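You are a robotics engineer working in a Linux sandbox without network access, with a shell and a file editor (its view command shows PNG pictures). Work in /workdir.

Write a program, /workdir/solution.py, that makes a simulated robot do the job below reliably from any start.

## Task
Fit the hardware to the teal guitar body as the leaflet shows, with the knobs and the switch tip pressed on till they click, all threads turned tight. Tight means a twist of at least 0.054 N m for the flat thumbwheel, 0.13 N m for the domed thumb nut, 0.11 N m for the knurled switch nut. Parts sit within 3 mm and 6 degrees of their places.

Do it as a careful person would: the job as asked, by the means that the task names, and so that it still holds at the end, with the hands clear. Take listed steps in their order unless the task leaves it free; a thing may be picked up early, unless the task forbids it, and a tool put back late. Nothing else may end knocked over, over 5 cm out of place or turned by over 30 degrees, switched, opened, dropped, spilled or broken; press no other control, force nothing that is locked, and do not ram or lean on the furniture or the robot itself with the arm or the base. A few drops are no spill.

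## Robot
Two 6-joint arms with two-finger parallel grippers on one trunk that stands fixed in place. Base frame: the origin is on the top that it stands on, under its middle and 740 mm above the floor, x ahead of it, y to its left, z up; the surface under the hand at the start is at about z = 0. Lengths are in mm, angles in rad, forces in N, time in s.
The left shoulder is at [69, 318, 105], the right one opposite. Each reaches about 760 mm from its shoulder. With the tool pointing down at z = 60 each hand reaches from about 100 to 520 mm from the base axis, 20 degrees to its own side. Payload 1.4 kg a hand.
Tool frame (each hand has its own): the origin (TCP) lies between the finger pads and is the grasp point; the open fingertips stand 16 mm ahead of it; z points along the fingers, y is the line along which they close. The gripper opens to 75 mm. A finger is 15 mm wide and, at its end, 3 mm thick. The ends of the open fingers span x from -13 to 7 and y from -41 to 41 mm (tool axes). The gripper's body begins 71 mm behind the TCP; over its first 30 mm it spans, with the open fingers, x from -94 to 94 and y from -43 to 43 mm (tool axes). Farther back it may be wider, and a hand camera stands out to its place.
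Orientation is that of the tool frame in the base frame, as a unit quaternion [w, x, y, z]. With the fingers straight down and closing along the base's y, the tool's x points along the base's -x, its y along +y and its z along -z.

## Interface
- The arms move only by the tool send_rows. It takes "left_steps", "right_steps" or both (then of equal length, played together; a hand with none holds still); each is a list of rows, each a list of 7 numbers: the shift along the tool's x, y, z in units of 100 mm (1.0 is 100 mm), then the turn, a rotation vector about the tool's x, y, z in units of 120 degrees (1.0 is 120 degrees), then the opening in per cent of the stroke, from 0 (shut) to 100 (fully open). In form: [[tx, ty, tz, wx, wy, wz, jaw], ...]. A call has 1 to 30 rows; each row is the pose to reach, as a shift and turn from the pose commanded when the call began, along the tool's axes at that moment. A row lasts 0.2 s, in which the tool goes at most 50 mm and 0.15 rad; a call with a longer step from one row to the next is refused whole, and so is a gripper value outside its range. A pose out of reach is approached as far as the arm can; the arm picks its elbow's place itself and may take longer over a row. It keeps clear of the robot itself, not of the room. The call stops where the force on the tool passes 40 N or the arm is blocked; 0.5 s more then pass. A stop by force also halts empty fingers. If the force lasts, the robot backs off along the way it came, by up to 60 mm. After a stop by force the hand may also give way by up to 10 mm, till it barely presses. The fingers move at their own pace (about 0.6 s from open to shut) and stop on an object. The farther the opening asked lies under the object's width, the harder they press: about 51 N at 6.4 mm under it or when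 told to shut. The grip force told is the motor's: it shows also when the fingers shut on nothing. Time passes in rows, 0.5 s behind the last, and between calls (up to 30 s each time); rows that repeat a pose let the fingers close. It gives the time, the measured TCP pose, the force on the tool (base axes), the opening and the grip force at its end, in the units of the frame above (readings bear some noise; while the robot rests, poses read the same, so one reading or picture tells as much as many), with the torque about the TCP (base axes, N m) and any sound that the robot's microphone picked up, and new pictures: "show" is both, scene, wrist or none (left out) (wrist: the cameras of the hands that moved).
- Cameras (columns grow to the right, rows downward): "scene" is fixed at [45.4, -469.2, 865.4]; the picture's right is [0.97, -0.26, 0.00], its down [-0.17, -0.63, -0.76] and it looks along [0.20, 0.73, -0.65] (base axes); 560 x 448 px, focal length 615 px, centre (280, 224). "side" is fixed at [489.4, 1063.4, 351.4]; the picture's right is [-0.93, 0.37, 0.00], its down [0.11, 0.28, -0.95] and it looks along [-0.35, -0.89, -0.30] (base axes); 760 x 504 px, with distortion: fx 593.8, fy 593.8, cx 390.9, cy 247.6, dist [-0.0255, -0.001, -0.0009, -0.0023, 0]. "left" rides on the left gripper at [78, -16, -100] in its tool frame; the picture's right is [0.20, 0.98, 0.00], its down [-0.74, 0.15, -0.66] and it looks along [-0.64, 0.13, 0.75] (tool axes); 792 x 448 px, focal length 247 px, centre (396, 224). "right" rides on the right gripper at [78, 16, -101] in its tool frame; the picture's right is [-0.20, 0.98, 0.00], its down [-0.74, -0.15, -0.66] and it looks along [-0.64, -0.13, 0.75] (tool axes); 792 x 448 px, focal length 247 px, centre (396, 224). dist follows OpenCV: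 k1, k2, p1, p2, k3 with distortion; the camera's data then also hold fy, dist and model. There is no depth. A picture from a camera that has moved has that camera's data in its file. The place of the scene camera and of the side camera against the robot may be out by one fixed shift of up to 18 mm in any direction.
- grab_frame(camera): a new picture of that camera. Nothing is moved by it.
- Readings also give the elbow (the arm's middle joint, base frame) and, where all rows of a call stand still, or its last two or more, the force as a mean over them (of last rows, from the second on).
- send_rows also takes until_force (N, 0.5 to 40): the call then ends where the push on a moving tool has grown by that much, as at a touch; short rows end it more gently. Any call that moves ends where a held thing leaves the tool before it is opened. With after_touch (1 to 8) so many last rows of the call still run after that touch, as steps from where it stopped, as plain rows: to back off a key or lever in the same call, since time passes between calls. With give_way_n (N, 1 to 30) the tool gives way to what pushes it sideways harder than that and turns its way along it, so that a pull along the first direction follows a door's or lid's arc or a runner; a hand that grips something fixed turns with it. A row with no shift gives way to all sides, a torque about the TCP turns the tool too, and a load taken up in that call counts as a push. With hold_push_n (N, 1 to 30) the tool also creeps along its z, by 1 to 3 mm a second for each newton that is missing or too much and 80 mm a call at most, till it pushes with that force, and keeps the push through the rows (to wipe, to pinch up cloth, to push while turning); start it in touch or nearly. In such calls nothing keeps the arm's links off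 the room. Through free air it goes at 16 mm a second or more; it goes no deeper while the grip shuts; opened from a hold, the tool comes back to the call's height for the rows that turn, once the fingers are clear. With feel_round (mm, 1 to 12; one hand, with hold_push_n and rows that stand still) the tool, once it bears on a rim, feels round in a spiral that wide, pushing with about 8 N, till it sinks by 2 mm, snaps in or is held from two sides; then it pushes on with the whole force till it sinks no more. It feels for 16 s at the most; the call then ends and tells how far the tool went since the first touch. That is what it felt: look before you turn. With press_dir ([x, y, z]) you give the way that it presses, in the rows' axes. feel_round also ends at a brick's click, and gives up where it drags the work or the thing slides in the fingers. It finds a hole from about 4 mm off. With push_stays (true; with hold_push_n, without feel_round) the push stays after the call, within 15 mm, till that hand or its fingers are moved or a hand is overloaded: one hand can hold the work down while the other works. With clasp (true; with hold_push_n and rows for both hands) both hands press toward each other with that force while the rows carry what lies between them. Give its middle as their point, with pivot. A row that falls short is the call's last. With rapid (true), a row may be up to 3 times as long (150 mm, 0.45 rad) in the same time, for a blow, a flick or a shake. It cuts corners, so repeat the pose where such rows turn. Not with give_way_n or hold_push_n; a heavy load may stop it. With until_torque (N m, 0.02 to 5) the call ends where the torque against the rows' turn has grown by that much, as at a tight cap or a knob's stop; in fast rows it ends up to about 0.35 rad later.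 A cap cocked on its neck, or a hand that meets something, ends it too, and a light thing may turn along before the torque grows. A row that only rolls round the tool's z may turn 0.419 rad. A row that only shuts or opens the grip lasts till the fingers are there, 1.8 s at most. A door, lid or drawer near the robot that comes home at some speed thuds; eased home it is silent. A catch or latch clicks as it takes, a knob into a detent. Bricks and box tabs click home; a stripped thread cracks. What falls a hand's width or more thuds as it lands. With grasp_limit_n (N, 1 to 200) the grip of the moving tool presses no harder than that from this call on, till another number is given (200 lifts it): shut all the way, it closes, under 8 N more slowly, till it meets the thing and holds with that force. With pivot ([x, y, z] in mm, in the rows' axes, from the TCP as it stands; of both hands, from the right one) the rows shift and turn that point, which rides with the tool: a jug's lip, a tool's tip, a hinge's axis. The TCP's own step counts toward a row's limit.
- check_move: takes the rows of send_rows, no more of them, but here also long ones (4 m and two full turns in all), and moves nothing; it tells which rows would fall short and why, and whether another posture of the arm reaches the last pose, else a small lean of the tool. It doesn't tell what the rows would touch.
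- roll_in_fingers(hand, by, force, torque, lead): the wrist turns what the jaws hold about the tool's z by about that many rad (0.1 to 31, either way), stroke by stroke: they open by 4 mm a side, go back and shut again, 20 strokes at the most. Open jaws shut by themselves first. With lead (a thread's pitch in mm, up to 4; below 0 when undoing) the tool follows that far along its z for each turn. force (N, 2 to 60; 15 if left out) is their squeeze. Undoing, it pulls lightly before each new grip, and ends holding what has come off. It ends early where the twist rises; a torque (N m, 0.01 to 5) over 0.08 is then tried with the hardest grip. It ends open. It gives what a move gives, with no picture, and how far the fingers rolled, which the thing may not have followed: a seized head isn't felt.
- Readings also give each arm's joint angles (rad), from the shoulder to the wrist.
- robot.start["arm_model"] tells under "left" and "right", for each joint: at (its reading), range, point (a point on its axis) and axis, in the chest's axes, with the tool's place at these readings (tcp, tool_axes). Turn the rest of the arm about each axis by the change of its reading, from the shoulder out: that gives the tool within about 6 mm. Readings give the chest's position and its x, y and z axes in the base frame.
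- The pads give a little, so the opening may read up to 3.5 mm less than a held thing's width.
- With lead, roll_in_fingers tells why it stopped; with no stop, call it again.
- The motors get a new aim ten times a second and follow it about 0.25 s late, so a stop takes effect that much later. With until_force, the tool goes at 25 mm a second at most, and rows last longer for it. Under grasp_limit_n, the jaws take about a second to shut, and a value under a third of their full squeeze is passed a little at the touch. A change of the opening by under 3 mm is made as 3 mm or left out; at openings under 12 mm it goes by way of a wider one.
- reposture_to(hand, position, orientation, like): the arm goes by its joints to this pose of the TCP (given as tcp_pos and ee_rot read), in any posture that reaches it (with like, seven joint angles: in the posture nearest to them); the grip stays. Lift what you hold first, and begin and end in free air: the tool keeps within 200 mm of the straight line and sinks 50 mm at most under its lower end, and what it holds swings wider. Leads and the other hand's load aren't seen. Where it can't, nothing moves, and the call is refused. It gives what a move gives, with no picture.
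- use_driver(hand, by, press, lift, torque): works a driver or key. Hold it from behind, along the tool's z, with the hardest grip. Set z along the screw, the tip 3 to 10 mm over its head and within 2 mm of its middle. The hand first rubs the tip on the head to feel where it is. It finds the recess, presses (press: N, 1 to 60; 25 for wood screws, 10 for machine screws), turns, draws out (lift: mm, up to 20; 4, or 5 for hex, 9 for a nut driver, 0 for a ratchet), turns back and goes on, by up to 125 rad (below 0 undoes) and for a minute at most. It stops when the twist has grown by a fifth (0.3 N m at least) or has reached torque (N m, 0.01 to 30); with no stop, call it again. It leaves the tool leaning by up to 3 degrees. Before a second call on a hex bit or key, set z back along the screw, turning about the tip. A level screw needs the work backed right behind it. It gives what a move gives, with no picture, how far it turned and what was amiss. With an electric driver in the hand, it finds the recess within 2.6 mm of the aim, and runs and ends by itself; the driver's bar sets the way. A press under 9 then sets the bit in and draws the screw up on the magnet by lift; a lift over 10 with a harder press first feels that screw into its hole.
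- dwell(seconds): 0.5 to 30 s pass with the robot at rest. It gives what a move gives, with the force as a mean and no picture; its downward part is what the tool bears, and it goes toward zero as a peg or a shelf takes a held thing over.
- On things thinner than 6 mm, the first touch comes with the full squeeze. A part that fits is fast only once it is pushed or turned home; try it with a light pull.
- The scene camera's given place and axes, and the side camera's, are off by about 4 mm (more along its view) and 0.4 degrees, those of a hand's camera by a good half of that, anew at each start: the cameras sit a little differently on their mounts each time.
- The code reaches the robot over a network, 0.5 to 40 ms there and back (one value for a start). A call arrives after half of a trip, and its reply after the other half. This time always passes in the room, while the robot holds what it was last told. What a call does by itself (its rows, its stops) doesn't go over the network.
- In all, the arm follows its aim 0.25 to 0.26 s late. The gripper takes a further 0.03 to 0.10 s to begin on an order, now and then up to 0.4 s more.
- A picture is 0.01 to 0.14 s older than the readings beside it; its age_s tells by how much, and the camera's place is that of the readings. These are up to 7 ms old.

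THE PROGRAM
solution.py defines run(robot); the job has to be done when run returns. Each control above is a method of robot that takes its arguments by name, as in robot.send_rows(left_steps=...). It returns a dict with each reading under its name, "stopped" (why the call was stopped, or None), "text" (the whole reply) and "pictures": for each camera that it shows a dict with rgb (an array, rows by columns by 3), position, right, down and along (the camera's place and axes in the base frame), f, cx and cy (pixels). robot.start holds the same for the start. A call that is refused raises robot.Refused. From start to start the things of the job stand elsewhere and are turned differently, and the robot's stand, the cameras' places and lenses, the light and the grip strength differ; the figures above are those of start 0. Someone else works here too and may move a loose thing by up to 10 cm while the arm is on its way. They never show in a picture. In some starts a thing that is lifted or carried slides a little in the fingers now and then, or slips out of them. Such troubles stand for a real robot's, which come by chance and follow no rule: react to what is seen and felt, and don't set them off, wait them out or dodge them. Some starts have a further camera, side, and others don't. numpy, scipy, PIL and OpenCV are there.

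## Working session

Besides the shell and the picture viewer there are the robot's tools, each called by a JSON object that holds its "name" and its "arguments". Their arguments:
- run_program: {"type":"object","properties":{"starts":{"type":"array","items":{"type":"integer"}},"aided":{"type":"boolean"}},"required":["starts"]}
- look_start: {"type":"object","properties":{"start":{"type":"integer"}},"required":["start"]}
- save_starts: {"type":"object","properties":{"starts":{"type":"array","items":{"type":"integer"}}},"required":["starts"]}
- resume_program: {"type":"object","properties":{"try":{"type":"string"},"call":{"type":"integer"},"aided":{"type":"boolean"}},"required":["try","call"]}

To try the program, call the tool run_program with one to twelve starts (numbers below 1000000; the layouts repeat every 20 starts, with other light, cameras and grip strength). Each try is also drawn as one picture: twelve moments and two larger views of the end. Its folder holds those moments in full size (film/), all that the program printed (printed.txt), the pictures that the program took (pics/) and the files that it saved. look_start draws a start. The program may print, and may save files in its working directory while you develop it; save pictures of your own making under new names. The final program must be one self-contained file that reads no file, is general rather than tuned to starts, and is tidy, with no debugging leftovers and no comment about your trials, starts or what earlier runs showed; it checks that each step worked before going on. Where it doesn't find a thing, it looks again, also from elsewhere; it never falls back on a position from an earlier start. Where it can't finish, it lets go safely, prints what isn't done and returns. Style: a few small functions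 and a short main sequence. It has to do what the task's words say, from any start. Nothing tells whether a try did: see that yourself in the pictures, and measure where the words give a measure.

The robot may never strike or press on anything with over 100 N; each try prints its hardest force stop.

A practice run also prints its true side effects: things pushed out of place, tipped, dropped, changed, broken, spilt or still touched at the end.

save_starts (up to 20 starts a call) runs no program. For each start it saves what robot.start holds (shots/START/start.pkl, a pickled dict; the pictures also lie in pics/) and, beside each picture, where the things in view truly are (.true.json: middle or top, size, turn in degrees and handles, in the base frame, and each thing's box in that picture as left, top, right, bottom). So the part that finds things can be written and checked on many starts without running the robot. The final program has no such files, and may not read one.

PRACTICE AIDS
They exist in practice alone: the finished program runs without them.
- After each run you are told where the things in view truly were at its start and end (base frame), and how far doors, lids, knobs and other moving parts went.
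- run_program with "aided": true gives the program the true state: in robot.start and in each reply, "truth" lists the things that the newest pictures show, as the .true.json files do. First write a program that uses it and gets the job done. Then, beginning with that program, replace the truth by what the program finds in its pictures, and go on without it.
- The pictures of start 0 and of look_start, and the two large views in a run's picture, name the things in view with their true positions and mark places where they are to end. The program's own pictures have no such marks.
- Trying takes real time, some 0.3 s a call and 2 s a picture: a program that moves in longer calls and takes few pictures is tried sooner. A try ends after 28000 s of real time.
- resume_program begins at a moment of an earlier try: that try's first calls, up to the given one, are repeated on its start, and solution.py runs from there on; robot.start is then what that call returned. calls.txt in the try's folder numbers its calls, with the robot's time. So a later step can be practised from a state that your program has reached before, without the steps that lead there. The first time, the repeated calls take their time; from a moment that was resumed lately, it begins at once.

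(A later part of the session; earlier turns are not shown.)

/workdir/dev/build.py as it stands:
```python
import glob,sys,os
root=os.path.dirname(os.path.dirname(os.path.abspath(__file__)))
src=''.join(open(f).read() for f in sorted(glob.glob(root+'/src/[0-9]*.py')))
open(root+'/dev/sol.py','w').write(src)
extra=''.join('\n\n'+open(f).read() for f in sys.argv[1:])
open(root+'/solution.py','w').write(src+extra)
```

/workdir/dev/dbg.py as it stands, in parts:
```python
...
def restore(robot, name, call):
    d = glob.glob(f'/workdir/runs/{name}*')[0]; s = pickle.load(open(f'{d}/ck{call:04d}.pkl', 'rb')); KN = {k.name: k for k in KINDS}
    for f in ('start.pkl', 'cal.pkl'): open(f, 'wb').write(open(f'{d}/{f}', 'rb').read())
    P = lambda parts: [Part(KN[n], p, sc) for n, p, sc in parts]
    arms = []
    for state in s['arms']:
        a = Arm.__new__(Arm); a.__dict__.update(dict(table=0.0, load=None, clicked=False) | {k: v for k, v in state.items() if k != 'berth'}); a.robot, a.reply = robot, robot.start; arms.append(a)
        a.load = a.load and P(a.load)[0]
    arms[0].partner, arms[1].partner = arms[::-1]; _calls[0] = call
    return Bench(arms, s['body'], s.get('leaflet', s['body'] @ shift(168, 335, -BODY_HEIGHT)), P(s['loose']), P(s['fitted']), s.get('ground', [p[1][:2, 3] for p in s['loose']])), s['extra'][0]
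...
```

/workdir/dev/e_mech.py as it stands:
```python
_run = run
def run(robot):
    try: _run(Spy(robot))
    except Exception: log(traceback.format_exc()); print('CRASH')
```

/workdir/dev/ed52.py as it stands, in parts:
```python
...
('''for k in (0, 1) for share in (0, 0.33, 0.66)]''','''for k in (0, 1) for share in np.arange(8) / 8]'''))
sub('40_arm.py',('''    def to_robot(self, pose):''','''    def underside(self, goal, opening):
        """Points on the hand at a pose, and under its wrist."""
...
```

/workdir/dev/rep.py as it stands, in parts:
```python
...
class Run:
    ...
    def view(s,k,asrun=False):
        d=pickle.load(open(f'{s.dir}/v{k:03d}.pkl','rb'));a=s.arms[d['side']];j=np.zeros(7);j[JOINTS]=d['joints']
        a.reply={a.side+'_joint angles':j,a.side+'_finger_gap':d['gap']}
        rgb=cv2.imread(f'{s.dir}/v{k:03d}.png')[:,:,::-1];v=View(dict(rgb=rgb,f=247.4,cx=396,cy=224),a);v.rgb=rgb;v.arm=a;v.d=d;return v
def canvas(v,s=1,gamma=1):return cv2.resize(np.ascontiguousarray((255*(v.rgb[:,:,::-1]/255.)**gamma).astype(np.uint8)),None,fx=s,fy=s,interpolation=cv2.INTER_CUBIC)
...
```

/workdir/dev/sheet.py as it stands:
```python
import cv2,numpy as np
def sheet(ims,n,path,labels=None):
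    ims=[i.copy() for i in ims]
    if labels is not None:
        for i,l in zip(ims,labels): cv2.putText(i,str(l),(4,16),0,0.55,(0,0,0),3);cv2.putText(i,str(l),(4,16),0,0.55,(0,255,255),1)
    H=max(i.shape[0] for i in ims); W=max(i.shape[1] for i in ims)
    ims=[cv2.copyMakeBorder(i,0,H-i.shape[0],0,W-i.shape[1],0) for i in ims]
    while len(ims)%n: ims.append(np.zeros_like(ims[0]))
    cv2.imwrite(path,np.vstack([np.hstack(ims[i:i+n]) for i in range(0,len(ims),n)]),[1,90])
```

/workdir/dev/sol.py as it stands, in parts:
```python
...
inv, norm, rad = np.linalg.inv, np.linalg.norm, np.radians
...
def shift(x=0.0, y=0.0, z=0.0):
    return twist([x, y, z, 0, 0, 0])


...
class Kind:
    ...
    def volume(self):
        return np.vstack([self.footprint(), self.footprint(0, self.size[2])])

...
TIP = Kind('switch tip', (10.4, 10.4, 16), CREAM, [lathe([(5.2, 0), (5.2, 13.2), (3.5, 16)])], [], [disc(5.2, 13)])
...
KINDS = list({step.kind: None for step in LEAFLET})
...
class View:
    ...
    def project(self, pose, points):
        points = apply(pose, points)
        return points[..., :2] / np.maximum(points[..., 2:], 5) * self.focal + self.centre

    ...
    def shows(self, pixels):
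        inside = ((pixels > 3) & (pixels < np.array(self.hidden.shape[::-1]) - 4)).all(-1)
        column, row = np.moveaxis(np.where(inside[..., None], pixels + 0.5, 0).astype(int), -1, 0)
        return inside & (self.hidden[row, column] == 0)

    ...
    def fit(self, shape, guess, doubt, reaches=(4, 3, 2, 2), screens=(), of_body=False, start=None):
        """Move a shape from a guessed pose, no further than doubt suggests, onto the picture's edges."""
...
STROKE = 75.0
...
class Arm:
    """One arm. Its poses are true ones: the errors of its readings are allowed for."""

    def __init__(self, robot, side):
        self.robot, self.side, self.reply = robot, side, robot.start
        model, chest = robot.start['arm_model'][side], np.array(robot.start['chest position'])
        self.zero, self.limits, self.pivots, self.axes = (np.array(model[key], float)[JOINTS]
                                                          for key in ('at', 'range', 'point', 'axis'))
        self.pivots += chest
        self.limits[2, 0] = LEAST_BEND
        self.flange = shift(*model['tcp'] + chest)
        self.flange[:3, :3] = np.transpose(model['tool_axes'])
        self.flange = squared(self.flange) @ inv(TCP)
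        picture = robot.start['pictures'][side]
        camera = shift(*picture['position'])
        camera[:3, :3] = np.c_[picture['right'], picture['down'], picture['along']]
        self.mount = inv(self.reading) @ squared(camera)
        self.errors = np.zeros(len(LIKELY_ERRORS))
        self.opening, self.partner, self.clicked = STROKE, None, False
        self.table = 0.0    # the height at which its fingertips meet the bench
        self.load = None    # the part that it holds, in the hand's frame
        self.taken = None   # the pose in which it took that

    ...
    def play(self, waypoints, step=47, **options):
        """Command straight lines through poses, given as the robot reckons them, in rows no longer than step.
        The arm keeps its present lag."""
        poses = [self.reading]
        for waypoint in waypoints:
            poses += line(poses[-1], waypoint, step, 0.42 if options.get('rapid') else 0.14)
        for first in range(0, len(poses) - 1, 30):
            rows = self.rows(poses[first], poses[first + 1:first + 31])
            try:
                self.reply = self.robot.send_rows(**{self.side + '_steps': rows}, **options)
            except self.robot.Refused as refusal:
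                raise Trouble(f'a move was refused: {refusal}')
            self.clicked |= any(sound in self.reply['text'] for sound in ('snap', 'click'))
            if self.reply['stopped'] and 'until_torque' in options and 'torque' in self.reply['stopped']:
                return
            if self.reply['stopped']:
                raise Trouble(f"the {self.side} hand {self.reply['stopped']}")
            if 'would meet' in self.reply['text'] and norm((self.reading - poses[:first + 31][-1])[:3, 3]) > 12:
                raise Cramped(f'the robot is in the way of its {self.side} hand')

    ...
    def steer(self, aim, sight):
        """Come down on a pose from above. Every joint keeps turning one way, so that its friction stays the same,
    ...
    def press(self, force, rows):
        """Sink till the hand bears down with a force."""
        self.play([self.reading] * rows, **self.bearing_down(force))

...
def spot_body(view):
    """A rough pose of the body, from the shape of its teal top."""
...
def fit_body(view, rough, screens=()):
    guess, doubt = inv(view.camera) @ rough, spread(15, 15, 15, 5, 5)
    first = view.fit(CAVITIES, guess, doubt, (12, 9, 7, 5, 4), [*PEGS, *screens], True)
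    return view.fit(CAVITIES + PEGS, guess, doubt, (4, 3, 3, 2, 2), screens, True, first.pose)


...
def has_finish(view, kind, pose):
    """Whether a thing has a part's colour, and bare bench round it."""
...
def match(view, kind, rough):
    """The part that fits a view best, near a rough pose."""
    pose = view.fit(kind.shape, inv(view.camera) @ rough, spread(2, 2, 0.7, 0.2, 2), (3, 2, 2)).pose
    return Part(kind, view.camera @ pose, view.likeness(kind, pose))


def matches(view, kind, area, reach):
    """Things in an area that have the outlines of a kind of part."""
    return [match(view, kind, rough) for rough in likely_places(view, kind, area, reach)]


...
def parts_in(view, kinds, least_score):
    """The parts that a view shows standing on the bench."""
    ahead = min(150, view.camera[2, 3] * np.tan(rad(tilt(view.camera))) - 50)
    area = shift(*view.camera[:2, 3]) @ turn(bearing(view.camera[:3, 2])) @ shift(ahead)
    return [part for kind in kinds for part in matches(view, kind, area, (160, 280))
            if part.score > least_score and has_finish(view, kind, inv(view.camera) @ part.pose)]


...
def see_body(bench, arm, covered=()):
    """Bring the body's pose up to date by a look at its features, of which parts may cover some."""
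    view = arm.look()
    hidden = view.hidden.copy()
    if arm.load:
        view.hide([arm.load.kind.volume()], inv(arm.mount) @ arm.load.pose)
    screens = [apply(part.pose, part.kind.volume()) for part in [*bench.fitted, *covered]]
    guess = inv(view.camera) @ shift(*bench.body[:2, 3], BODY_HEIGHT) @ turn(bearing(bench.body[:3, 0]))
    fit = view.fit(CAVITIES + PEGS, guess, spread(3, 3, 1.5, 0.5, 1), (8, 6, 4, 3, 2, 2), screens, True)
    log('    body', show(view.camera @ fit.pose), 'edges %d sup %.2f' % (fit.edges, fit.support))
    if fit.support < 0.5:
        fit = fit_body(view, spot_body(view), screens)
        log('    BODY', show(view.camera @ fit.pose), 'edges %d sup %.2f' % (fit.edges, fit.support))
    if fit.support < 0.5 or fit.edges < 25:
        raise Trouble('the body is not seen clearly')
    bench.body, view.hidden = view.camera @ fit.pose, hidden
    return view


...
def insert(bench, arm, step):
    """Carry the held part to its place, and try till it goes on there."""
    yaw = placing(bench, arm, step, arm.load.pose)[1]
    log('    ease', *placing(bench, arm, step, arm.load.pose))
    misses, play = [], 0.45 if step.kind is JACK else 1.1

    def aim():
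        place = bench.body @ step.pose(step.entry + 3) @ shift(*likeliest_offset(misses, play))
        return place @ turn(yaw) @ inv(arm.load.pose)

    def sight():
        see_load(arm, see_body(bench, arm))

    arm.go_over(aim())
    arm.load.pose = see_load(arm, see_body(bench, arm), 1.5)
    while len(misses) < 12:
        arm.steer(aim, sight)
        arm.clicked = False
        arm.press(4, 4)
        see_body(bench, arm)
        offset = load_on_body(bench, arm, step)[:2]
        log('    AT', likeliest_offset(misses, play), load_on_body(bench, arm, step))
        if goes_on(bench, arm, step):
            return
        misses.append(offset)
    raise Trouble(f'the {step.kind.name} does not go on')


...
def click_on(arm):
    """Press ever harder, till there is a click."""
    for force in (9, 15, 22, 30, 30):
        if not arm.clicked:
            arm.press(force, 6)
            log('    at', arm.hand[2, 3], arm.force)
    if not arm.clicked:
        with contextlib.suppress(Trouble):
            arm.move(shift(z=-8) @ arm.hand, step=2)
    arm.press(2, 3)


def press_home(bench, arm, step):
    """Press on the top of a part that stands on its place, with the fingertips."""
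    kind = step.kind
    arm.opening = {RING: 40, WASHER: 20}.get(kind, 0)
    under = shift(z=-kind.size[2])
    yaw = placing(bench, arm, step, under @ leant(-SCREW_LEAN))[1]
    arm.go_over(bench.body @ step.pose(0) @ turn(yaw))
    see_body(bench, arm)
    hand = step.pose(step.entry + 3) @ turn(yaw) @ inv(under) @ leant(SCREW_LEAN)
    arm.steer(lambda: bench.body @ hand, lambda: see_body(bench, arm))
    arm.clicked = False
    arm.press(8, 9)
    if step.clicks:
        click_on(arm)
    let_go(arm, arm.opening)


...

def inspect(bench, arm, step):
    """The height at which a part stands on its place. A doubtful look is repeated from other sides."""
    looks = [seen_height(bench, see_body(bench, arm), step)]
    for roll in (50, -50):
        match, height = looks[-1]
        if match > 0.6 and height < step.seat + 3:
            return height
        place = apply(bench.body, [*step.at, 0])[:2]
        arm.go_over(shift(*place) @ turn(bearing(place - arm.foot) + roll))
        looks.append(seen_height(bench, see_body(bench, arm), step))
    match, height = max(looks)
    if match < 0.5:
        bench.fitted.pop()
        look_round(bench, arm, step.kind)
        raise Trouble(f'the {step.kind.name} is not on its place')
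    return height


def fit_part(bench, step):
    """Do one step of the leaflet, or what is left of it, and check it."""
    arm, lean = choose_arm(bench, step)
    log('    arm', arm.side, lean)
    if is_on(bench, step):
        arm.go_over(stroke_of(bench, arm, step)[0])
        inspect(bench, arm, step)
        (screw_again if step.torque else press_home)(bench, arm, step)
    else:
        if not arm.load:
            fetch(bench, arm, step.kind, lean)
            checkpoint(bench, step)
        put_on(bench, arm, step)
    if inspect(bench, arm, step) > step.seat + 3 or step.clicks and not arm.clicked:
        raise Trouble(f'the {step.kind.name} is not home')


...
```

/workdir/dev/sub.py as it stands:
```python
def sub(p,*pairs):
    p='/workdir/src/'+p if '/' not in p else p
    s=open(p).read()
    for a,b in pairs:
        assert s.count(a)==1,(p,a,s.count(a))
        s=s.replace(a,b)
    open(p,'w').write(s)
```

```bash
cd /workdir/dev; cat > /tmp/ed1.py <<'P'
from sub import sub
sub('40_arm.py',
 ('''    """One arm. Its poses are true ones: the errors of its readings are allowed for."""

''','''    """One arm. Its poses are true ones: the errors of its readings are allowed for."""
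    clicked = False     # whether the robot has heard a click since the last part was set on its place

'''),
 ("self.opening, self.partner, self.clicked = STROKE, None, False","self.opening, self.partner = STROKE, None"),
 ("self.clicked |= any(","Arm.clicked |= any("))
sub('80_fit.py',
 ('''        fit = fit_body(view, spot_body(view), screens)
''','''        fit = max(fit, fit_body(view, spot_body(view), screens), key=lambda fit: fit.support)
'''),
 ("if fit.support < 0.5 or fit.edges < 25:","if fit.support < 0.4 or fit.edges < 25:"),
 ('''        arm.steer(aim, sight)
        arm.clicked = False
''','''        arm.steer(aim, sight)
        Arm.clicked = False
'''),
 ('''    arm.clicked = False
    arm.press(8, 9)''','''    arm.press(8, 9)'''),
 ("    arm.press(2, 3)\n","    arm.press(2, 8)\n"))
sub('90_main.py',
 ('''def fit_part(bench, step):''','''def is_home(bench, arm, step):
    return inspect(bench, arm, step) < step.seat + 3 and (arm.clicked or not step.clicks)


def fit_part(bench, step):'''),
 ('''        inspect(bench, arm, step)
        (screw_again''','''        if is_home(bench, arm, step) and not step.torque:
            return
        (screw_again'''),
 ("    if inspect(bench, arm, step) > step.seat + 3 or step.clicks and not arm.clicked:","    if not is_home(bench, arm, step):"))
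P
PYTHONPATH=. python3 /tmp/ed1.py; sed -i "s/dict(table=0.0, load=None, clicked=False) | {k: v for k, v in state.items() if k != 'berth'}/dict(table=0.0, load=None) | {k: v for k, v in state.items() if k not in ('berth', 'clicked')}/" dbg.py; grep -c "'clicked'" dbg.py; cat sol.py; bash sm.sh 050_start212 | sed -n '13,14p' | cut -c1-1500; grep -n "CHECKPOINT" ../runs/050_start212/log.txt | head -2; awk '/CHECKPOINT/{exit} /view/{v=$0} /^[a-z]/{print}' ../runs/050_start212/log.txt
```

```text
1
"""Fit the hardware to the teal guitar body, in the order of the leaflet.

Everything is measured with the hand cameras, by fitting the outlines of known
shapes to the edges in a picture. Lengths are in mm and angles in degrees.
"""
import contextlib
import functools
import itertools
import re
from dataclasses import dataclass, field

import cv2
import numpy as np
from scipy import fft

inv, norm, rad = np.linalg.inv, np.linalg.norm, np.radians


class Trouble(Exception):
    """A step did not work out."""


class Cramped(Trouble):
    """The robot is in its own way."""


class Lost(Exception):
    """The job cannot be finished."""


# ------------------------------------------------------------------ poses

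def twist(x):
    """The pose for a shift and a rotation vector (rad)."""
    pose = np.eye(4)
    pose[:3, :3], pose[:3, 3] = cv2.Rodrigues(np.array(x[3:], float))[0], x[:3]
    return pose


def untwist(pose):
    return np.r_[pose[:3, 3], cv2.Rodrigues(np.ascontiguousarray(pose[:3, :3]))[0].ravel()]


def shift(x=0.0, y=0.0, z=0.0):
    return twist([x, y, z, 0, 0, 0])


def turn(degrees, axis=(0, 0, 1)):
    return twist([0, 0, 0, *rad(degrees) * np.array(axis, float)])


def apply(pose, points):
    return np.asarray(points) @ pose[:3, :3].T + pose[:3, 3]


def bearing(vector):
    return np.degrees(np.arctan2(vector[1], vector[0]))


def tilt(pose):
    """The angle between a pose's z axis and the vertical."""
    return np.degrees(np.arccos(min(1.0, abs(pose[2, 2]))))


def spread(x, y, z, lean, yaw):
    """Standard deviations of a pose."""
    return np.r_[x, y, z, rad([lean, lean, yaw])]


def span(reach, step=0.5):
    return np.arange(-reach, reach + step / 2, step)


def upright(pose):
    return shift(*pose[:3, 3]) @ turn(bearing(pose[:3, 0]))


def leant(degrees):
    """A hand's pose, tipped back toward its camera."""
    return turn(-degrees, (0, 1, 0))


def pointed(hand, way, degrees):
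    """A hand's pose, leant about the fingertips so that they point a way."""
    heading = rad(bearing(way))
    return shift(*hand[:3, 3]) @ turn(degrees, (np.sin(heading), -np.cos(heading), 0)) @ shift(*-hand[:3, 3]) @ hand


def poised(hand, height):
    """A hand's pose, raised a little and then drawn back along its fingers."""
    return shift(z=6) @ hand @ shift(z=height - 6)


def line(start, end, step, angle):
    """Poses from one to another, in even steps no longer than so many mm and rad."""
    move = untwist(inv(start) @ end)
    count = int(max(norm(move[:3]) / step, norm(move[3:]) / angle)) + 1
    return [start @ twist(move * k / count) for k in range(1, count + 1)]


# ------------------------------------------------------------------ shapes
# A shape is a list of convex point sets: solids, and flat marks such as holes.
# A part stands on its origin, with its long side along x.

def disc(radius, z, x=0.0, y=0.0):
    angle = rad(np.arange(0, 360, 12))
    return np.c_[x + radius * np.cos(angle), y + radius * np.sin(angle), np.full(30, z)]


def plate(length, width, z, corner=0.0, x=0.0, y=0.0):
    angle = rad(np.arange(7.5, 360, 15))
    rim = np.c_[np.cos(angle), np.sin(angle)]
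    rim = np.sign(rim) * [length / 2 - corner, width / 2 - corner] + corner * rim / rim.max()
    return np.c_[rim + [x, y], np.full(24, z)]


def lathe(profile, x=0.0, y=0.0):
    return np.vstack([disc(radius, z, x, y) for radius, z in profile])


def bar(length, width, foot, top, corner=0.0, bevel=0.0, x=0.0, y=0.0):
    return np.vstack([plate(length - 2 * cut, width - 2 * cut, z, max(corner - cut, 0), x, y)
                      for cut, z in ((0, foot), (0, top - bevel), (bevel, top))])


def peg(radius, foot, top, x, y):
    return lathe([(radius, foot), (radius, top - 1), (radius - 0.8, top)], x, y)


# A hand's frame lies between the fingertips, with z up the fingers and x away from the camera.
TCP = shift(z=15) @ turn(180, (0, 1, 0))
FINGER_CUTS = [(-6.1, 5.6, -0.1, 3.1, 1.0), (-5.9, 24.7, 0.4, 5.8, 22.9), (-6.2, 76.7, 4.3, 28.8, 79.0)]
GRIPPER = [(x, y, z) for x, z in ((-94, 86), (0, 86), (38, 86), (76, 86), (94, 86), (0, 125), (44, 125), (44, 170))
           for y in span(45, 15)]


def fingers(gap):
    """The lower and upper halves of both fingers."""
    cuts = [np.array([[front, gap / 2 + inner, z], [front, gap / 2 + outer, z], [back, gap / 2 + inner, z]])
            for front, back, inner, outer, z in FINGER_CUTS]
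    return [np.vstack(cuts[k:k + 2]) * [1, side, 1] for side in (1, -1) for k in (0, 1)]


def hand_points(gap):
    """Points along the edges of the fingers, and of the gripper's body behind them."""
    corners = np.reshape([(x, side * (gap / 2 + y), z) for side in (1, -1) for front, back, inner, outer, z in FINGER_CUTS
                          for x, y in ((front, inner), (front, outer), (back, inner))], (2, 3, 3, 3))
    edges = [corners[:, k] + share * (corners[:, k + 1] - corners[:, k]) for k in (0, 1) for share in np.arange(8) / 8]
    return np.vstack([np.reshape(edges, (-1, 3)), GRIPPER])


# The body's origin is on its top, in the middle of the cavity next to the bridge.
# Its edge is rounded off beyond the outline of the flat top.
BODY_HEIGHT, BODY_ROUNDING = 44.0, 5.0
BODY_OUTLINE = np.float32([
    (-80.2, 153.1), (-104.7, 140.2), (-122.5, 123.8), (-134.9, 104.3), (-141.8, 82.3), (-143, 59.6), (-138.5, 36.4),
    (-128.9, 11.4), (-98.7, -46.1), (-95.2, -56.5), (-93, -68.3), (-93.6, -81.4), (-98.2, -96.6), (-112, -129.9),
    (-116.1, -149.2), (-115.6, -165.1), (-111.4, -181.2), (-104.6, -193.7), (-95.2, -202.1), (-88.1, -203.8),
    (-79.3, -201.1), (-72, -193.7), (-65.9, -182.4), (-55.4, -156), (-49.7, -148.9), (-45.1, -146.6),
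    (-37.5, -148.9), (-24.6, -160), (-13.7, -163.3), (-1.9, -163.4), (27.8, -159.9), (44.8, -161.2), (49.2, -162.4),
    (56.3, -174.2), (61.2, -187.7), (70.6, -227.5), (75.7, -239), (86.3, -248.2), (93.1, -250.3), (100.7, -248.7),
    (104.6, -245.4), (112.8, -234.5), (119.2, -214.9), (121.9, -190.8), (120.3, -167.5), (114.8, -144.4),
    (99.6, -104), (95.2, -86.4), (95, -71.2), (97.9, -56.8), (104.1, -40.6), (128.7, 7.4), (137.4, 29.7),
    (142.8, 51.2), (144.5, 71.9), (143, 91.4), (138.6, 105.5), (132.8, 111.9), (126.7, 113.2), (101.8, 107),
    (90.1, 105.7), (76.6, 108.3), (63.3, 116), (52.1, 125.5), (32.9, 143.8), (22.4, 152), (11.9, 157.7),
    (-0.5, 161.6), (-24.5, 163.7), (-52.3, 160.9)])
LEAFLET_FOOT = shift(168, 335, -BODY_HEIGHT)
BRIDGE_CAVITY, NECK_CAVITY, JACK_CAVITY, SWITCH = (0, 0), (0, -76), (-78, -32), (72, -90)
POSTS, STUDS = [(-37, 46), (37, 46)], [(-41, 88), (41, 88)]
NECK_POTS, TAIL_POTS = [(-110, 26), (-80, 58)], [(-116, 84), (-82, 122)]
POTS = NECK_POTS + TAIL_POTS
CAVITIES = [plate(71.4, 39.4, 0, 0, *BRIDGE_CAVITY), plate(71.4, 39.4, 0, 0, *NECK_CAVITY),
            plate(19.4, 41.4, 0, 0, *JACK_CAVITY), plate(44, 45.2, 0, 0, 0, -135.7)]
PEGS = ([peg(1.9, 1.9, 22.7, *at) for at in POSTS] + [lathe([(5.1, 0), (5.1, 1.9)], *at) for at in POSTS]
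        + [peg(2.9, 2, 11.8, *at) for at in POTS] + [lathe([(4.7, 0), (4.7, 2)], *at) for at in POTS]
        + [peg(2.8, 0, 21.6, *at) for at in STUDS] + [peg(5.7, 0, 11, *SWITCH), peg(1.8, 11, 26.4, *SWITCH)])


# Least and most brightness, warmth and greenness of a finish, against the bench round it.
GOLD, CHROME = ((-9, -9, 0.07), (9, 9, 9)), ((-1, -9, -9), (9, -0.02, 0.04))
BLACK, CREAM = ((-9, -9, -9), (-0.2, 0.12, 0.05)), ((0.15, -9, -9), (9, 0.07, 0.09))
ORANGE, MIXED = ((-0.5, 0.3, -9), (9, 9, 9)), ((-9, -9, -9), (9, 9, 9))


@dataclass(eq=False)
class Kind:
    """A kind of part."""
    name: str
    size: tuple     # length, width and height
    finish: tuple
    solids: list    # the outlines that a camera can rely on
    marks: list     # holes and other flat outlines on them
    face: list      # its level outlines as seen from above, all at about one height
    grip: float = 0     # the height at which the fingertips hold it
    tipped: float = 0   # how far it has fallen over

    shape = property(lambda self: self.solids + self.marks)
    round = property(lambda self: self.size[0] == self.size[1])
    small = property(lambda self: self.size[0] < 40)

    def footprint(self, margin=0.0, z=0.0):
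        length, width = np.add(self.size[:2], 2 * margin)
        return plate(length, width, z, width / 2 if self.round else max(margin, 0) + 2)

    def volume(self):
        return np.vstack([self.footprint(), self.footprint(0, self.size[2])])

    def on_edge(self):
        """The pose on an edge from which it topples toward standing: over an end if it is small, else over a side."""
        pose = turn(70, (0, 1, 0)) if self.small else turn(min(bearing(self.size[:0:-1]) + 14, 66), (1, 0, 0))
        return shift(z=-apply(pose, self.volume())[:, 2].min()) @ pose


def poles(z):
    return [disc(2.6, z, x, y) for x in range(-25, 26, 10) for y in (-9, 9)]


def holes(radius, z, apart):
    return [disc(radius, z, x) for x in (-apart / 2, apart / 2)]


def knob(name, finish):
    return Kind(name, (23.6, 23.6, 16), finish, [lathe([(11.8, 0), (11.8, 13), (11.4, 15)])], [disc(7.1, 16)],
                [disc(11.6, 15), disc(7.1, 15)])


BOBBINS = [bar(68, 18.6, 2.5, 25.3, 8.7, 0.5, 0, y) for y in (-9.2, 9.2)]
JACK = Kind('jack plate', (55, 28, 18), CHROME, [bar(55, 27.5, 12, 14.5, 12.3, 0.6), plate(54, 26.5, 14.5, 11.8)],
            [disc(3, 18)], [plate(55, 27.3, 14.3, 12.3), disc(3, 14.3)], grip=10)
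GOLD_PICKUP = Kind('gold pickup', (70, 38, 26), GOLD, [bar(70, 37.8, 0, 25, 2.6, 1.5)], poles(25.3),
                   [plate(69, 37, 25, 2), *poles(25)], grip=14)
BLACK_PICKUP = Kind('black pickup', (70, 38, 26), BLACK, [bar(69.6, 37.6, 0, 2.5, 1.5), *BOBBINS], poles(25.7),
                    [plate(68, 37, 25.4, 8.7), *poles(25.4)], grip=14)
WASHER = Kind('washer', (34, 34, 4), CREAM, [lathe([(17.1, 0), (17.1, 4)])], [disc(6.2, 4)], [disc(17, 4), disc(6.2, 4)])
WHEEL = Kind('thumbwheel', (21, 21, 6), GOLD, [lathe([(10.6, 0), (10.6, 5.2), (10, 5.8)])],
             [disc(2.2, 5.8), disc(10.3, 5.7)], [disc(10.5, 5.6), disc(2.1, 5.6)])
RING = Kind('ring', (90, 48, 8), CREAM, [bar(90, 47.8, 0, 7.6, 1.3)], [plate(71.5, 39.3, 7.6)],
            [plate(90, 48, 7.6, 1.3), plate(71.5, 39.3, 7.6)])
NUT = Kind('switch nut', (19.5, 19.5, 6), BLACK, [lathe([(9.7, 0), (9.7, 5.8)])], [], [disc(9.7, 3), disc(5.6, 3)])
TAILPIECE = Kind('tailpiece', (102, 18, 14), CHROME, [bar(102, 18, 11.5, 14, 7, 2.4)], holes(3.3, 14, 82),
                 [plate(101, 17, 13.5, 7), *holes(3.3, 13.5, 82)])
BRIDGE = Kind('bridge', (90, 14, 13), GOLD, [bar(90, 13.8, 0, 10, 6, 1)], holes(2.3, 10, 74),
              [plate(90, 14, 10, 6), *holes(2.3, 10, 74)])
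TIP = Kind('switch tip', (10.4, 10.4, 16), CREAM, [lathe([(5.2, 0), (5.2, 13.2), (3.5, 16)])], [], [disc(5.2, 13)])
DOME = Kind('domed nut', (18, 18, 13), CHROME,
            [lathe([(9, 0), (9, 9.3)]), lathe([(9, 9.3), (8, 10.6), (5.5, 12), (0.5, 13)])], [], [disc(9, 9.5)])
ORANGE_KNOB, BLACK_KNOB = knob('orange knob', ORANGE), knob('black knob', BLACK)


def fallen(kind, degrees, solids=None, marks=(), finish=None):
    """The kind of thing that a part is when it has fallen over."""
    solids, rest = solids or kind.solids, turn(-degrees, (0, 1, 0) if kind.small else (1, 0, 0))
    corners = apply(rest, np.vstack(solids))
    length, width, height = size = tuple(np.ceil(np.ptp(corners, axis=0) - 0.1))
    rest = shift(*-corners.min(0) - [length / 2, width / 2, 0]) @ rest
    solids, marks = ([apply(rest, points) for points in shape] for shape in (solids, marks))
    widest = height / 2 if kind.small and degrees < 180 else height
    face = [plate(length, width, widest, width / 2 if length == width else 2), *marks]
    grip = 0 if kind.small else height / 2 - 1
    return Kind(kind.name, size, finish or kind.finish, solids, marks, face, grip, degrees)


FALLEN = [fallen(JACK, 67, [*JACK.solids, bar(40.7, 18.7, 0, 12, 1)], finish=MIXED),
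          fallen(GOLD_PICKUP, 90), fallen(GOLD_PICKUP, 180),
          fallen(BLACK_PICKUP, 90, finish=MIXED), fallen(BLACK_PICKUP, 180, finish=GOLD),
          fallen(TAILPIECE, 90, [bar(102, 18, 0, 14, 7, 2.4)]), fallen(BRIDGE, 90, [*BRIDGE.solids, bar(62, 7, 10, 13)]),
          *[fallen(kind, 90) for kind in (WHEEL, TIP, DOME, ORANGE_KNOB, BLACK_KNOB)],
          fallen(TIP, 180, marks=[disc(2, 0)]),
          fallen(DOME, 180, [lathe([(9, 0), (9, 1)]), disc(0.1, 13)], [disc(2.9, 0)], MIXED),
          *[fallen(kind, 180, marks=[disc(3.1, 0)]) for kind in (ORANGE_KNOB, BLACK_KNOB)]]


@dataclass(eq=False)
class Step:
    """A part and its place on the body."""
    kind: Kind
    at: tuple
    entry: float        # the height of its foot where it meets its peg or rim
    seat: float         # and where it is home
    yaw: float = 0
    torque: float = 0   # N m that make its thread tight
    clicks: bool = False

    starts_on_top = property(lambda self: self.kind in (NUT, DOME))

    def pose(self, height):
        return shift(*self.at, height) @ turn(self.yaw)


LEAFLET = [Step(JACK, JACK_CAVITY, 0, -12.3, yaw=90), Step(GOLD_PICKUP, BRIDGE_CAVITY, 0, -12.5),
           Step(BLACK_PICKUP, NECK_CAVITY, 0, -12.5),
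           Step(WASHER, SWITCH, 11, 0), *[Step(WHEEL, at, 22.7, 1.9, torque=0.054) for at in POSTS],
           *[Step(RING, at, 10, 0) for at in (BRIDGE_CAVITY, NECK_CAVITY)],
           Step(NUT, SWITCH, 11, 4, torque=0.11), Step(TAILPIECE, (0, 88), 21.6, 0), Step(BRIDGE, (0, 46), 22.7, 7.7),
           Step(TIP, SWITCH, 26.4, 15, clicks=True), *[Step(DOME, at, 21.6, 14, torque=0.13) for at in STUDS],
           *[Step(ORANGE_KNOB, at, 11.8, 1, clicks=True) for at in NECK_POTS],
           *[Step(BLACK_KNOB, at, 11.8, 1, clicks=True) for at in TAIL_POTS]]
KINDS = list({step.kind: None for step in LEAFLET})


def rests_of(kind):
    """A kind of part, upright and in the other ways in which it can lie."""
    return [other for other in KINDS + FALLEN if other.name == kind.name]


# ------------------------------------------------------------------ fitting shapes to pictures

def teal(colour):
    return (colour[..., 1] - colour[..., 0]) / (colour[..., 1] + colour[..., 0] + 20)


def sample(image, pixels):
    grid = np.asarray(pixels, np.float32).reshape(-1, np.shape(pixels)[-2], 2)
    values = cv2.remap(image, grid, None, cv2.INTER_LINEAR, borderMode=cv2.BORDER_REPLICATE)
    return values.reshape(np.shape(pixels)[:-1] + image.shape[2:])


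def tones(colour):
    """Brightness, warmth (red to blue) and greenness of colours, as logarithms."""
    mix = np.float32([[0.3, 0.5, 0.2], [1, 0, -1], [-0.5, 1, -0.5]])
    return np.log(colour + np.float32(12)) @ mix.T


def grain(image, faint):
    """The direction of the edges in an image, as complex numbers of twice its angle and a size up to 1."""
    down, across = (cv2.Sobel(image, cv2.CV_32F, *order, scale=1 / 8).reshape(*image.shape[:2], -1)
                    for order in ((0, 1), (1, 0)))
    return ((across + 1j * down) ** 2).sum(2) / ((across ** 2 + down ** 2).sum(2) + faint ** 2)
< truncated lines 330-1328 >
...es, fit.support))
    if fit.support < 0.5 or fit.edges < 25:
        raise Trouble('the body is not seen clearly')
    bench.body, view.hidden = view.camera @ fit.pose, hidden
    return view


def placing(bench, arm, step, held):
    """How easily an arm puts a part in its place, and the turn of the part about the vertical that suits it best."""
    yaws = np.arange(0, 360, 12 if step.kind.round else 180)
    ease = np.full(len(yaws), -1.0)
    for k, yaw in enumerate(yaws):
        hand = bench.body @ step.pose(step.entry + 5) @ turn(yaw) @ inv(held)
        out = hand[:2, 3] - arm.foot
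        joints = arm.joints_for(hand) if hand[:2, 0] @ out > -0.5 * norm(out) and norm(out) < 560 else None
        if joints is not None:
            ease[k] = min((joints - arm.limits[:, 0]).min(), (arm.limits[:, 1] - joints).min())
    if step.starts_on_top:
        ease = np.min([np.roll(ease, k) for k in range(FIRST_TURN // 12 + 1)], axis=0)
    return ease.max(), yaws[ease.argmax()]


def choose_arm(bench, step):
    """The arm for a step, and how far its hand has to be tipped back to reach."""
    place = apply(bench.body, [*step.at, 0])[:2]
    arms = sorted(bench.arms, key=lambda arm: max(norm(place - arm.foot), SCREW_REACH) if step.torque else 0)
    for lean, arm in itertools.product((0, SCREW_LEAN, 20), arms):
        if placing(bench, arm, step, inv(shift(z=step.kind.grip) @ leant(lean)))[0] > 0.06:
            return arm, lean
    raise Trouble(f'the place of the {step.kind.name} is out of reach')


def load_on_body(bench, arm, step):
    """Where the held part is, from its place on the body's top."""
    return (inv(bench.body @ step.pose(0)) @ arm.hand @ arm.load.pose)[:3, 3]


def catches(bench, arm, step):
    """Start a held nut on its thread, and try it with a light pull."""
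    axis = shift(*(arm.hand @ arm.load.pose)[:3, 3])
    poses = [axis @ turn(-angle) @ inv(axis) @ arm.hand for angle in range(8, FIRST_TURN + 1, 8)]
    arm.move(*poses, **arm.bearing_down(3))
    see_body(bench, arm)
    before = load_on_body(bench, arm, step)
    arm.move(shift(z=14) @ arm.hand, step=3.6)
    see_body(bench, arm)
    log('    pull', before, load_on_body(bench, arm, step))
    return load_on_body(bench, arm, step)[2] - before[2] < 2.2


def goes_on(bench, arm, step):
    """Whether a part that has been set down on its place has found its peg or cavity."""
    depth = step.entry - load_on_body(bench, arm, step)[2]
    if step.starts_on_top:
        return depth > -1.3 and catches(bench, arm, step)
    if step.clicks or not 1 < depth < 3.5:
        return depth > 1
    arm.press(5, 4)
    return step.entry - load_on_body(bench, arm, step)[2] > 3.5


def likeliest_offset(misses, play):
    """Where a part with some play most likely goes on, from where it is seen to belong, after some misses."""
    grid = np.array(list(itertools.product(span(4), repeat=2)))
    belief = (1 + norm(grid, axis=1) ** 2) ** -2
    for miss in misses:
        belief *= 1 - 0.9 * np.exp(-(norm(grid - miss, axis=1) / play) ** 4)
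    return grid[(np.exp(-norm(grid[:, None] - grid, axis=2) ** 2 / 1.6) @ belief).argmax()]


def insert(bench, arm, step):
    """Carry the held part to its place, and try till it goes on there."""
    yaw = placing(bench, arm, step, arm.load.pose)[1]
    log('    ease', *placing(bench, arm, step, arm.load.pose))
    misses, play = [], 0.45 if step.kind is JACK else 1.1

    def aim():
        place = bench.body @ step.pose(step.entry + 3) @ shift(*likeliest_offset(misses, play))
        return place @ turn(yaw) @ inv(arm.load.pose)

    def sight():
        see_load(arm, see_body(bench, arm))

    arm.go_over(aim())
    arm.load.pose = see_load(arm, see_body(bench, arm), 1.5)
    while len(misses) < 12:
        arm.steer(aim, sight)
        arm.clicked = False
        arm.press(4, 4)
        see_body(bench, arm)
        offset = load_on_body(bench, arm, step)[:2]
        log('    AT', likeliest_offset(misses, play), load_on_body(bench, arm, step))
        if goes_on(bench, arm, step):
            return
        misses.append(offset)
    raise Trouble(f'the {step.kind.name} does not go on')


def lower(bench, arm, step):
    """Let a part down as far as the hand can go with it."""
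    for _ in range(4):
        before = load_on_body(bench, arm, step)[2]
        if before < max(step.seat, -step.kind.grip) + 2 or arm.clicked:
            return
        arm.press(5, int(np.clip((before - step.seat) / 2, 3, 10)))
        log('    at', load_on_body(bench, arm, step))
        if before - load_on_body(bench, arm, step)[2] < 1:
            return


def click_on(arm):
    """Press ever harder, till there is a click."""
    for force in (9, 15, 22, 30, 30):
        if not arm.clicked:
            arm.press(force, 6)
            log('    at', arm.hand[2, 3], arm.force)
    if not arm.clicked:
        with contextlib.suppress(Trouble):
            arm.move(shift(z=-8) @ arm.hand, step=2)
    arm.press(2, 3)


def press_home(bench, arm, step):
    """Press on the top of a part that stands on its place, with the fingertips."""
    kind = step.kind
    arm.opening = {RING: 40, WASHER: 20}.get(kind, 0)
    under = shift(z=-kind.size[2])
    yaw = placing(bench, arm, step, under @ leant(-SCREW_LEAN))[1]
    arm.go_over(bench.body @ step.pose(0) @ turn(yaw))
    see_body(bench, arm)
    hand = step.pose(step.entry + 3) @ turn(yaw) @ inv(under) @ leant(SCREW_LEAN)
    arm.steer(lambda: bench.body @ hand, lambda: see_body(bench, arm))
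    arm.clicked = False
    arm.press(8, 9)
    if step.clicks:
        click_on(arm)
    let_go(arm, arm.opening)


def stroke_of(bench, arm, step):
    """The longest clockwise series of hand poses round a nut that an arm can go through."""
    centre = apply(bench.body, [*step.at, step.seat + 0.3 * step.kind.size[2] + 0.7])
    outward = bearing(centre[:2] - arm.foot)
    poses = [shift(*centre) @ turn(outward - roll) @ leant(SCREW_LEAN) for roll in span(112, 16)]
    runs = itertools.groupby(poses, key=lambda pose: arm.joints_for(pose, 0.025) is not None)
    stroke = max((list(run) for reachable, run in runs if reachable), key=len, default=[])
    if len(stroke) < 4:
        raise Trouble(f'the place of the {step.kind.name} is out of reach')
    return stroke


def screw(bench, arm, step):
    """Run a nut down its thread, stroke by stroke, till it is tight."""
    nut, turned, stops = Part(step.kind, step.pose(step.seat + 2)), 0, 0
    arm.load = None
    while turned < 10 * 360:
        stroke = stroke_of(bench, arm, step)
        here = np.argmin([norm(untwist(inv(pose) @ arm.hand)[3:]) for pose in stroke])
        arm.set_fingers(step.kind.size[1] + 11)
        arm.move(*[shift(z=3) @ pose for pose in stroke[here:0:-1]], stroke[0], rapid=True)
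        see_body(bench, arm, [nut])
        stroke = stroke_of(bench, arm, step)
        for _ in range(3):
            off = (inv(stroke[0]) @ arm.hand)[:3, 3]
            log('    off', off)
            if norm(off[:2]) > 10:
                raise Trouble(f'the fingers have strayed from the {step.kind.name}')
            if (abs(off) < [2.5, 3, 1.3]).all():
                break
            arm.move(stroke[0], step=1.5)
        arm.set_fingers(0)
        if abs(arm.gap + 1.5 - step.kind.size[1]) > 3.5:
            raise Trouble(f'the {step.kind.name} came off')
        before = arm.joints[5]
        arm.move(*stroke[1:], rapid=True, until_torque=1.6 * step.torque + 0.05)
        last = np.degrees(abs(arm.joints[5] - before))
        turned, stops = turned + last, stops + 1 if arm.reply['stopped'] else 0
        log('    turned', last, turned, arm.reply[arm.side + '_wrist_torque'], show(inv(bench.body @ step.pose(0)) @ arm.hand))
        if stops > 1 and last < 30:
            return
    raise Trouble(f'the {step.kind.name} does not get tight')


def screw_again(bench, arm, step):
    """Come down round a nut that is on its thread, and screw it tight."""
    arm.opening = step.kind.size[1] + 11
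    arm.go_over(stroke_of(bench, arm, step)[0])
    see_body(bench, arm)
    arm.steer(lambda: stroke_of(bench, arm, step)[0], lambda: see_body(bench, arm))
    screw(bench, arm, step)
    let_go(arm, step.kind.size[1] + 9)


def seen_height(bench, view, step):
    """How well a view shows a part on its place, and at what height."""
    kind, found = step.kind, []
    play = 0.3 if kind.round else 0.7
    for height in np.arange(step.seat, step.entry + 3, 2.5):
        shape = [np.maximum(solid, [-999, -999, -height]) for solid in kind.shape]
        guess = inv(view.camera) @ bench.body @ step.pose(height)
        pose = view.fit(shape, guess, spread(play, play, 1.5, 1, 0.01 if kind.round else 1), (3, 2, 2)).pose
        found.append((view.agreement(shape, pose).mean(), (inv(bench.body) @ view.camera @ pose)[2, 3]))
    log('    sits', np.array(found).T)
    return max(found)


# ------------------------------------------------------------------ the job

def is_on(bench, step):
    return len(bench.fitted) > LEAFLET.index(step)


def put_on(bench, arm, step):
    """Put the held part on its place and make it fast there."""
    insert(bench, arm, step)
    bench.fitted.append(Part(step.kind, step.pose(step.seat)))
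    try:
        if not step.starts_on_top:
            lower(bench, arm, step)
        if step.clicks:
            click_on(arm)
        if step.torque:
            screw(bench, arm, step)
    finally:
        let_go(arm, step.kind.size[1] + 9)


def inspect(bench, arm, step):
    """The height at which a part stands on its place. A doubtful look is repeated from other sides."""
    looks = [seen_height(bench, see_body(bench, arm), step)]
    for roll in (50, -50):
        match, height = looks[-1]
        if match > 0.6 and height < step.seat + 3:
            return height
        place = apply(bench.body, [*step.at, 0])[:2]
        arm.go_over(shift(*place) @ turn(bearing(place - arm.foot) + roll))
        looks.append(seen_height(bench, see_body(bench, arm), step))
    match, height = max(looks)
    if match < 0.5:
        bench.fitted.pop()
        look_round(bench, arm, step.kind)
        raise Trouble(f'the {step.kind.name} is not on its place')
    return height


def fit_part(bench, step):
    """Do one step of the leaflet, or what is left of it, and check it."""
    arm, lean = choose_arm(bench, step)
    log('    arm', arm.side, lean)
    if is_on(bench, step):
        arm.go_over(stroke_of(bench, arm, step)[0])
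        inspect(bench, arm, step)
        (screw_again if step.torque else press_home)(bench, arm, step)
    else:
        if not arm.load:
            fetch(bench, arm, step.kind, lean)
            checkpoint(bench, step)
        put_on(bench, arm, step)
    if inspect(bench, arm, step) > step.seat + 3 or step.clicks and not arm.clicked:
        raise Trouble(f'the {step.kind.name} is not home')


def free_hands(bench):
    """Stand on the bench what a hand still holds, and open the fingers."""
    for arm in bench.arms:
        if arm.load:
            arm.set_fingers(0)
        if arm.load and arm.gap > 2:
            hand_over(bench, arm, arm)
        elif arm.load:
            kind, arm.load = arm.load.kind, None
            look_round(bench, arm, kind)
        elif arm.opening == 0:
            let_go(arm, min(arm.gap + 9, STROKE))


def persist(action, tries):
    """Do something, and begin it anew as long as it runs into trouble."""
    for _ in range(tries):
        try:
            return action()
        except Trouble as trouble:
            log('TROUBLE', trouble)
            reason = trouble
    raise Lost(reason)


def do_step(bench, step):
    free_hands(bench)
    fit_part(bench, step)


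def set_up(arms):
    """Find the body, the leaflet behind it and the parts."""
    body = study_body(arms[::-1], find_body(arms))
    bench = Bench(arms, body, body @ LEAFLET_FOOT)
    calibrated(bench)
    survey(bench, KINDS, 0)
    return bench


def withdraw(arms, bench):
    """Put down what is still held, and take the hands clear."""
    with contextlib.suppress(Lost):
        if bench:
            persist(lambda: free_hands(bench), 3)
    for arm in arms:
        with contextlib.suppress(Lost):
            persist(arm.rise, 3)


def run(robot):
    arms = [Arm(robot, 'left'), Arm(robot, 'right')]
    arms[0].partner, arms[1].partner = arms[::-1]
    bench, to_do = None, list(LEAFLET)
    try:
        bench = persist(lambda: set_up(arms), 2)
        while to_do:
            checkpoint(bench, to_do[0])
            persist(lambda: do_step(bench, to_do[0]), 12)
            to_do.pop(0)
    except Lost as reason:
        print(f'Stopped because {reason}. Not fitted:', ', '.join(step.kind.name for step in to_do))
    withdraw(arms, bench)
493:788 11 switch tip r0 v193 dropped [] [508 the switch tip is no longer where it was] r0 . v199 dropped [] [513 a pose is out of reach] r0 v205 dropped [] [517 the switch tip is no longer where it was] r0 v228 dropped [] [538 the switch tip is no longer where it was] r0 v234 dropped [] [542 the switch tip is no longer where it was] r0 v240 dropped [] [546 the switch tip is no longer where it was] r0 . AT(1.3 -0.5 27.9) AT(0.2 0.8 24.6) snap sits 0.69@16.9 
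598:1051 12 domed nut l0 . AT(0.3 -0.2 20.6) pull(19.78>19.87) tight@2072 sits 0.84@15.8 
107:CHECKPOINT 66 0 jack plate 
157:CHECKPOINT 111 0 jack plate held
body [ 333.23 -135.52   43.86    0.      0.      0.27]
orange knob [255.02 277.49  -0.12   0.     0.    20.35] 0.9782819706908997
switch nut [283.17 142.87  -0.01   0.     0.    20.37] 0.9767286712299552
washer [319.64 236.42  -0.42   0.     0.    61.43] 0.9722015723700751
thumbwheel [220.23 323.72  -0.     0.     0.    61.69] 0.9650526089037988
black knob [368.82 225.32  -0.39   0.     0.    61.52] 0.9486147403172522
ring [372.35 129.43  -0.57   0.     0.    83.36] 0.9612258591676419
orange knob [184.57 131.53   0.03   0.     0.   -30.18] 0.9709907411298682
thumbwheel [101.68 174.31  -0.1    0.     0.   -30.27] 0.9642449342815186
black knob [326.11 345.09  -0.15   0.     0.   -32.86] 0.956415646612965
bridge [469.38 267.6   -0.37   0.     0.   116.58] 0.9624456122193616
gold pickup [235.47 137.09  -0.83   0.     0.    91.99] 0.9528385895934153
jack plate [373.86 298.1    0.31   0.     0.    82.93] 0.9311559770712047
ring [452.76 147.35   1.52   0.     0.   -83.23] 0.9412332321460555
tailpiece [535.08 299.29   0.04   0.     0.    80.18] 0.9557531819462478
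domed nut [161.25 234.76  -0.15   0.     0.   151.36] 0.8934553745648639
domed nut [140.84 315.68  -0.11   0.     0.   151.35] 0.8698317752196643
black pickup [139.53  44.95   1.11   0.     0.    85.64] 0.8527514291911241
tailpiece [ 155.64  542.29    0.04    0.      0.   -178.6 ] 0.7461356970399623
switch nut [143.21  -0.48  -0.26   0.     0.   -93.13] 0.6712324275492243
tailpiece [343.12 603.6    0.66   0.     0.   178.79] 0.6300235379711776
switch nut [741.62 247.31   0.46   0.     0.    25.75] 0.6249172390820132
```

```bash
cd /workdir/dev; python3 build.py dbg.py e_mech.py >/dev/null; cat > tipv.py <<'P'
from rep import *
R=Run(sys.argv[1]);at=np.array(list(map(float,sys.argv[2].split(','))));ims=[];labs=[]
for k in range(int(sys.argv[3]),int(sys.argv[4])+1):
    v=R.view(k);T=inv(v.camera)@shift(*at)
    px=v.project(T,TIP.volume())
    if T[2,3]<30 or v.shows(px).mean()<0.3: continue
    m=[p for p in matches(v,TIP,shift(*at),(20,20))]
    m0=match(v,TIP,shift(*at))
    best=max(m,key=lambda p:p.score) if m else None
    print(k,v.arm.side,'dist %.0f shown %.2f'%(norm(T[:3,3]),v.shows(px).mean()),'direct %.2f'%m0.score,has_finish(v,TIP,inv(v.camera)@m0.pose),best and (best.place.round(1),round(best.score,2),has_finish(v,TIP,inv(v.camera)@best.pose)), [ (p.place.round(),round(p.score,2)) for p in parts_in(v,[TIP],0.55)])
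    c=px.mean(0).astype(int);im=cv2.copyMakeBorder(canvas(v,1,.8),60,60,60,60,0)[c[1]:c[1]+120,c[0]:c[0]+120];ims.append(cv2.resize(im,None,fx=3,fy=3,interpolation=cv2.INTER_CUBIC));labs.append(str(k))
sheet(ims,4,'../view/a.jpg',labs)
P
python3 tipv.py 050_start212 159,-60 1 31
```

```text
1 left dist 334 shown 1.00 direct 0.21 False (array([148.9, -63.7]), np.float64(0.7), np.True_) []
2 right dist 266 shown 1.00 direct 0.04 False (array([151.4, -63.4]), np.float64(0.81), np.True_) [(array([151., -63.]), np.float64(0.82))]
5 right dist 296 shown 1.00 direct 0.08 False (array([151.3, -63.8]), np.float64(0.92), np.True_) [(array([151., -64.]), np.float64(0.92))]
7 right dist 331 shown 1.00 direct 0.19 False (array([150. , -63.6]), np.float64(0.76), np.True_) [(array([150., -63.]), np.float64(0.75))]
10 left dist 287 shown 1.00 direct 0.49 False (array([151.3, -65.1]), np.float64(0.73), np.True_) [(array([151., -65.]), np.float64(0.72))]
11 left dist 258 shown 1.00 direct 0.05 False (array([150.5, -65. ]), np.float64(0.75), np.True_) [(array([151., -65.]), np.float64(0.74))]
14 left dist 246 shown 1.00 direct 0.14 False (array([151.3, -63.5]), np.float64(0.75), np.True_) [(array([150., -64.]), np.float64(0.73))]
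18 left dist 340 shown 1.00 direct 0.30 False None []
19 left dist 355 shown 1.00 direct 0.22 False (array([150.3, -67.6]), np.float64(0.6), np.True_) []
21 left dist 355 shown 1.00 direct 0.29 False (array([153.2, -66.5]), np.float64(0.57), np.True_) [(array([153., -66.]), np.float64(0.58))]
```

```bash
cd /workdir/dev; grep -n "view" ../runs/050_start212/log.txt | sed -n '10,32p' | tr '\n' ' '; python3 - <<'P'
from rep import *
R=Run('050_start212');print(R.ncal)
for k in range(R.ncal+1,R.ncal+18):
    v=R.view(k)
    for p in parts_in(v,KINDS,0.6):
        if norm(p.place-[151,-64])<70: print(k,p.kind.name,p.place.round(),round(p.score,2))
P
```

```text
24:  [view 10] 26:  [view 11] 28:  [view 12] 30:  [view 13] 32:  [view 14] 37:  [view 15] 40:  [view 16] 43:  [view 17] 46:  [view 18] 49:  [view 19] 52:  [view 20] 55:  [view 21] 58:  [view 22] 61:  [view 23] 64:  [view 24] 67:  [view 25] 70:  [view 26] 73:  [view 27] 76:  [view 28] 79:  [view 29] 82:  [view 30] 85:  [view 31] 116:  [view 32] 14
19 switch nut [143.  -0.] 0.67
```

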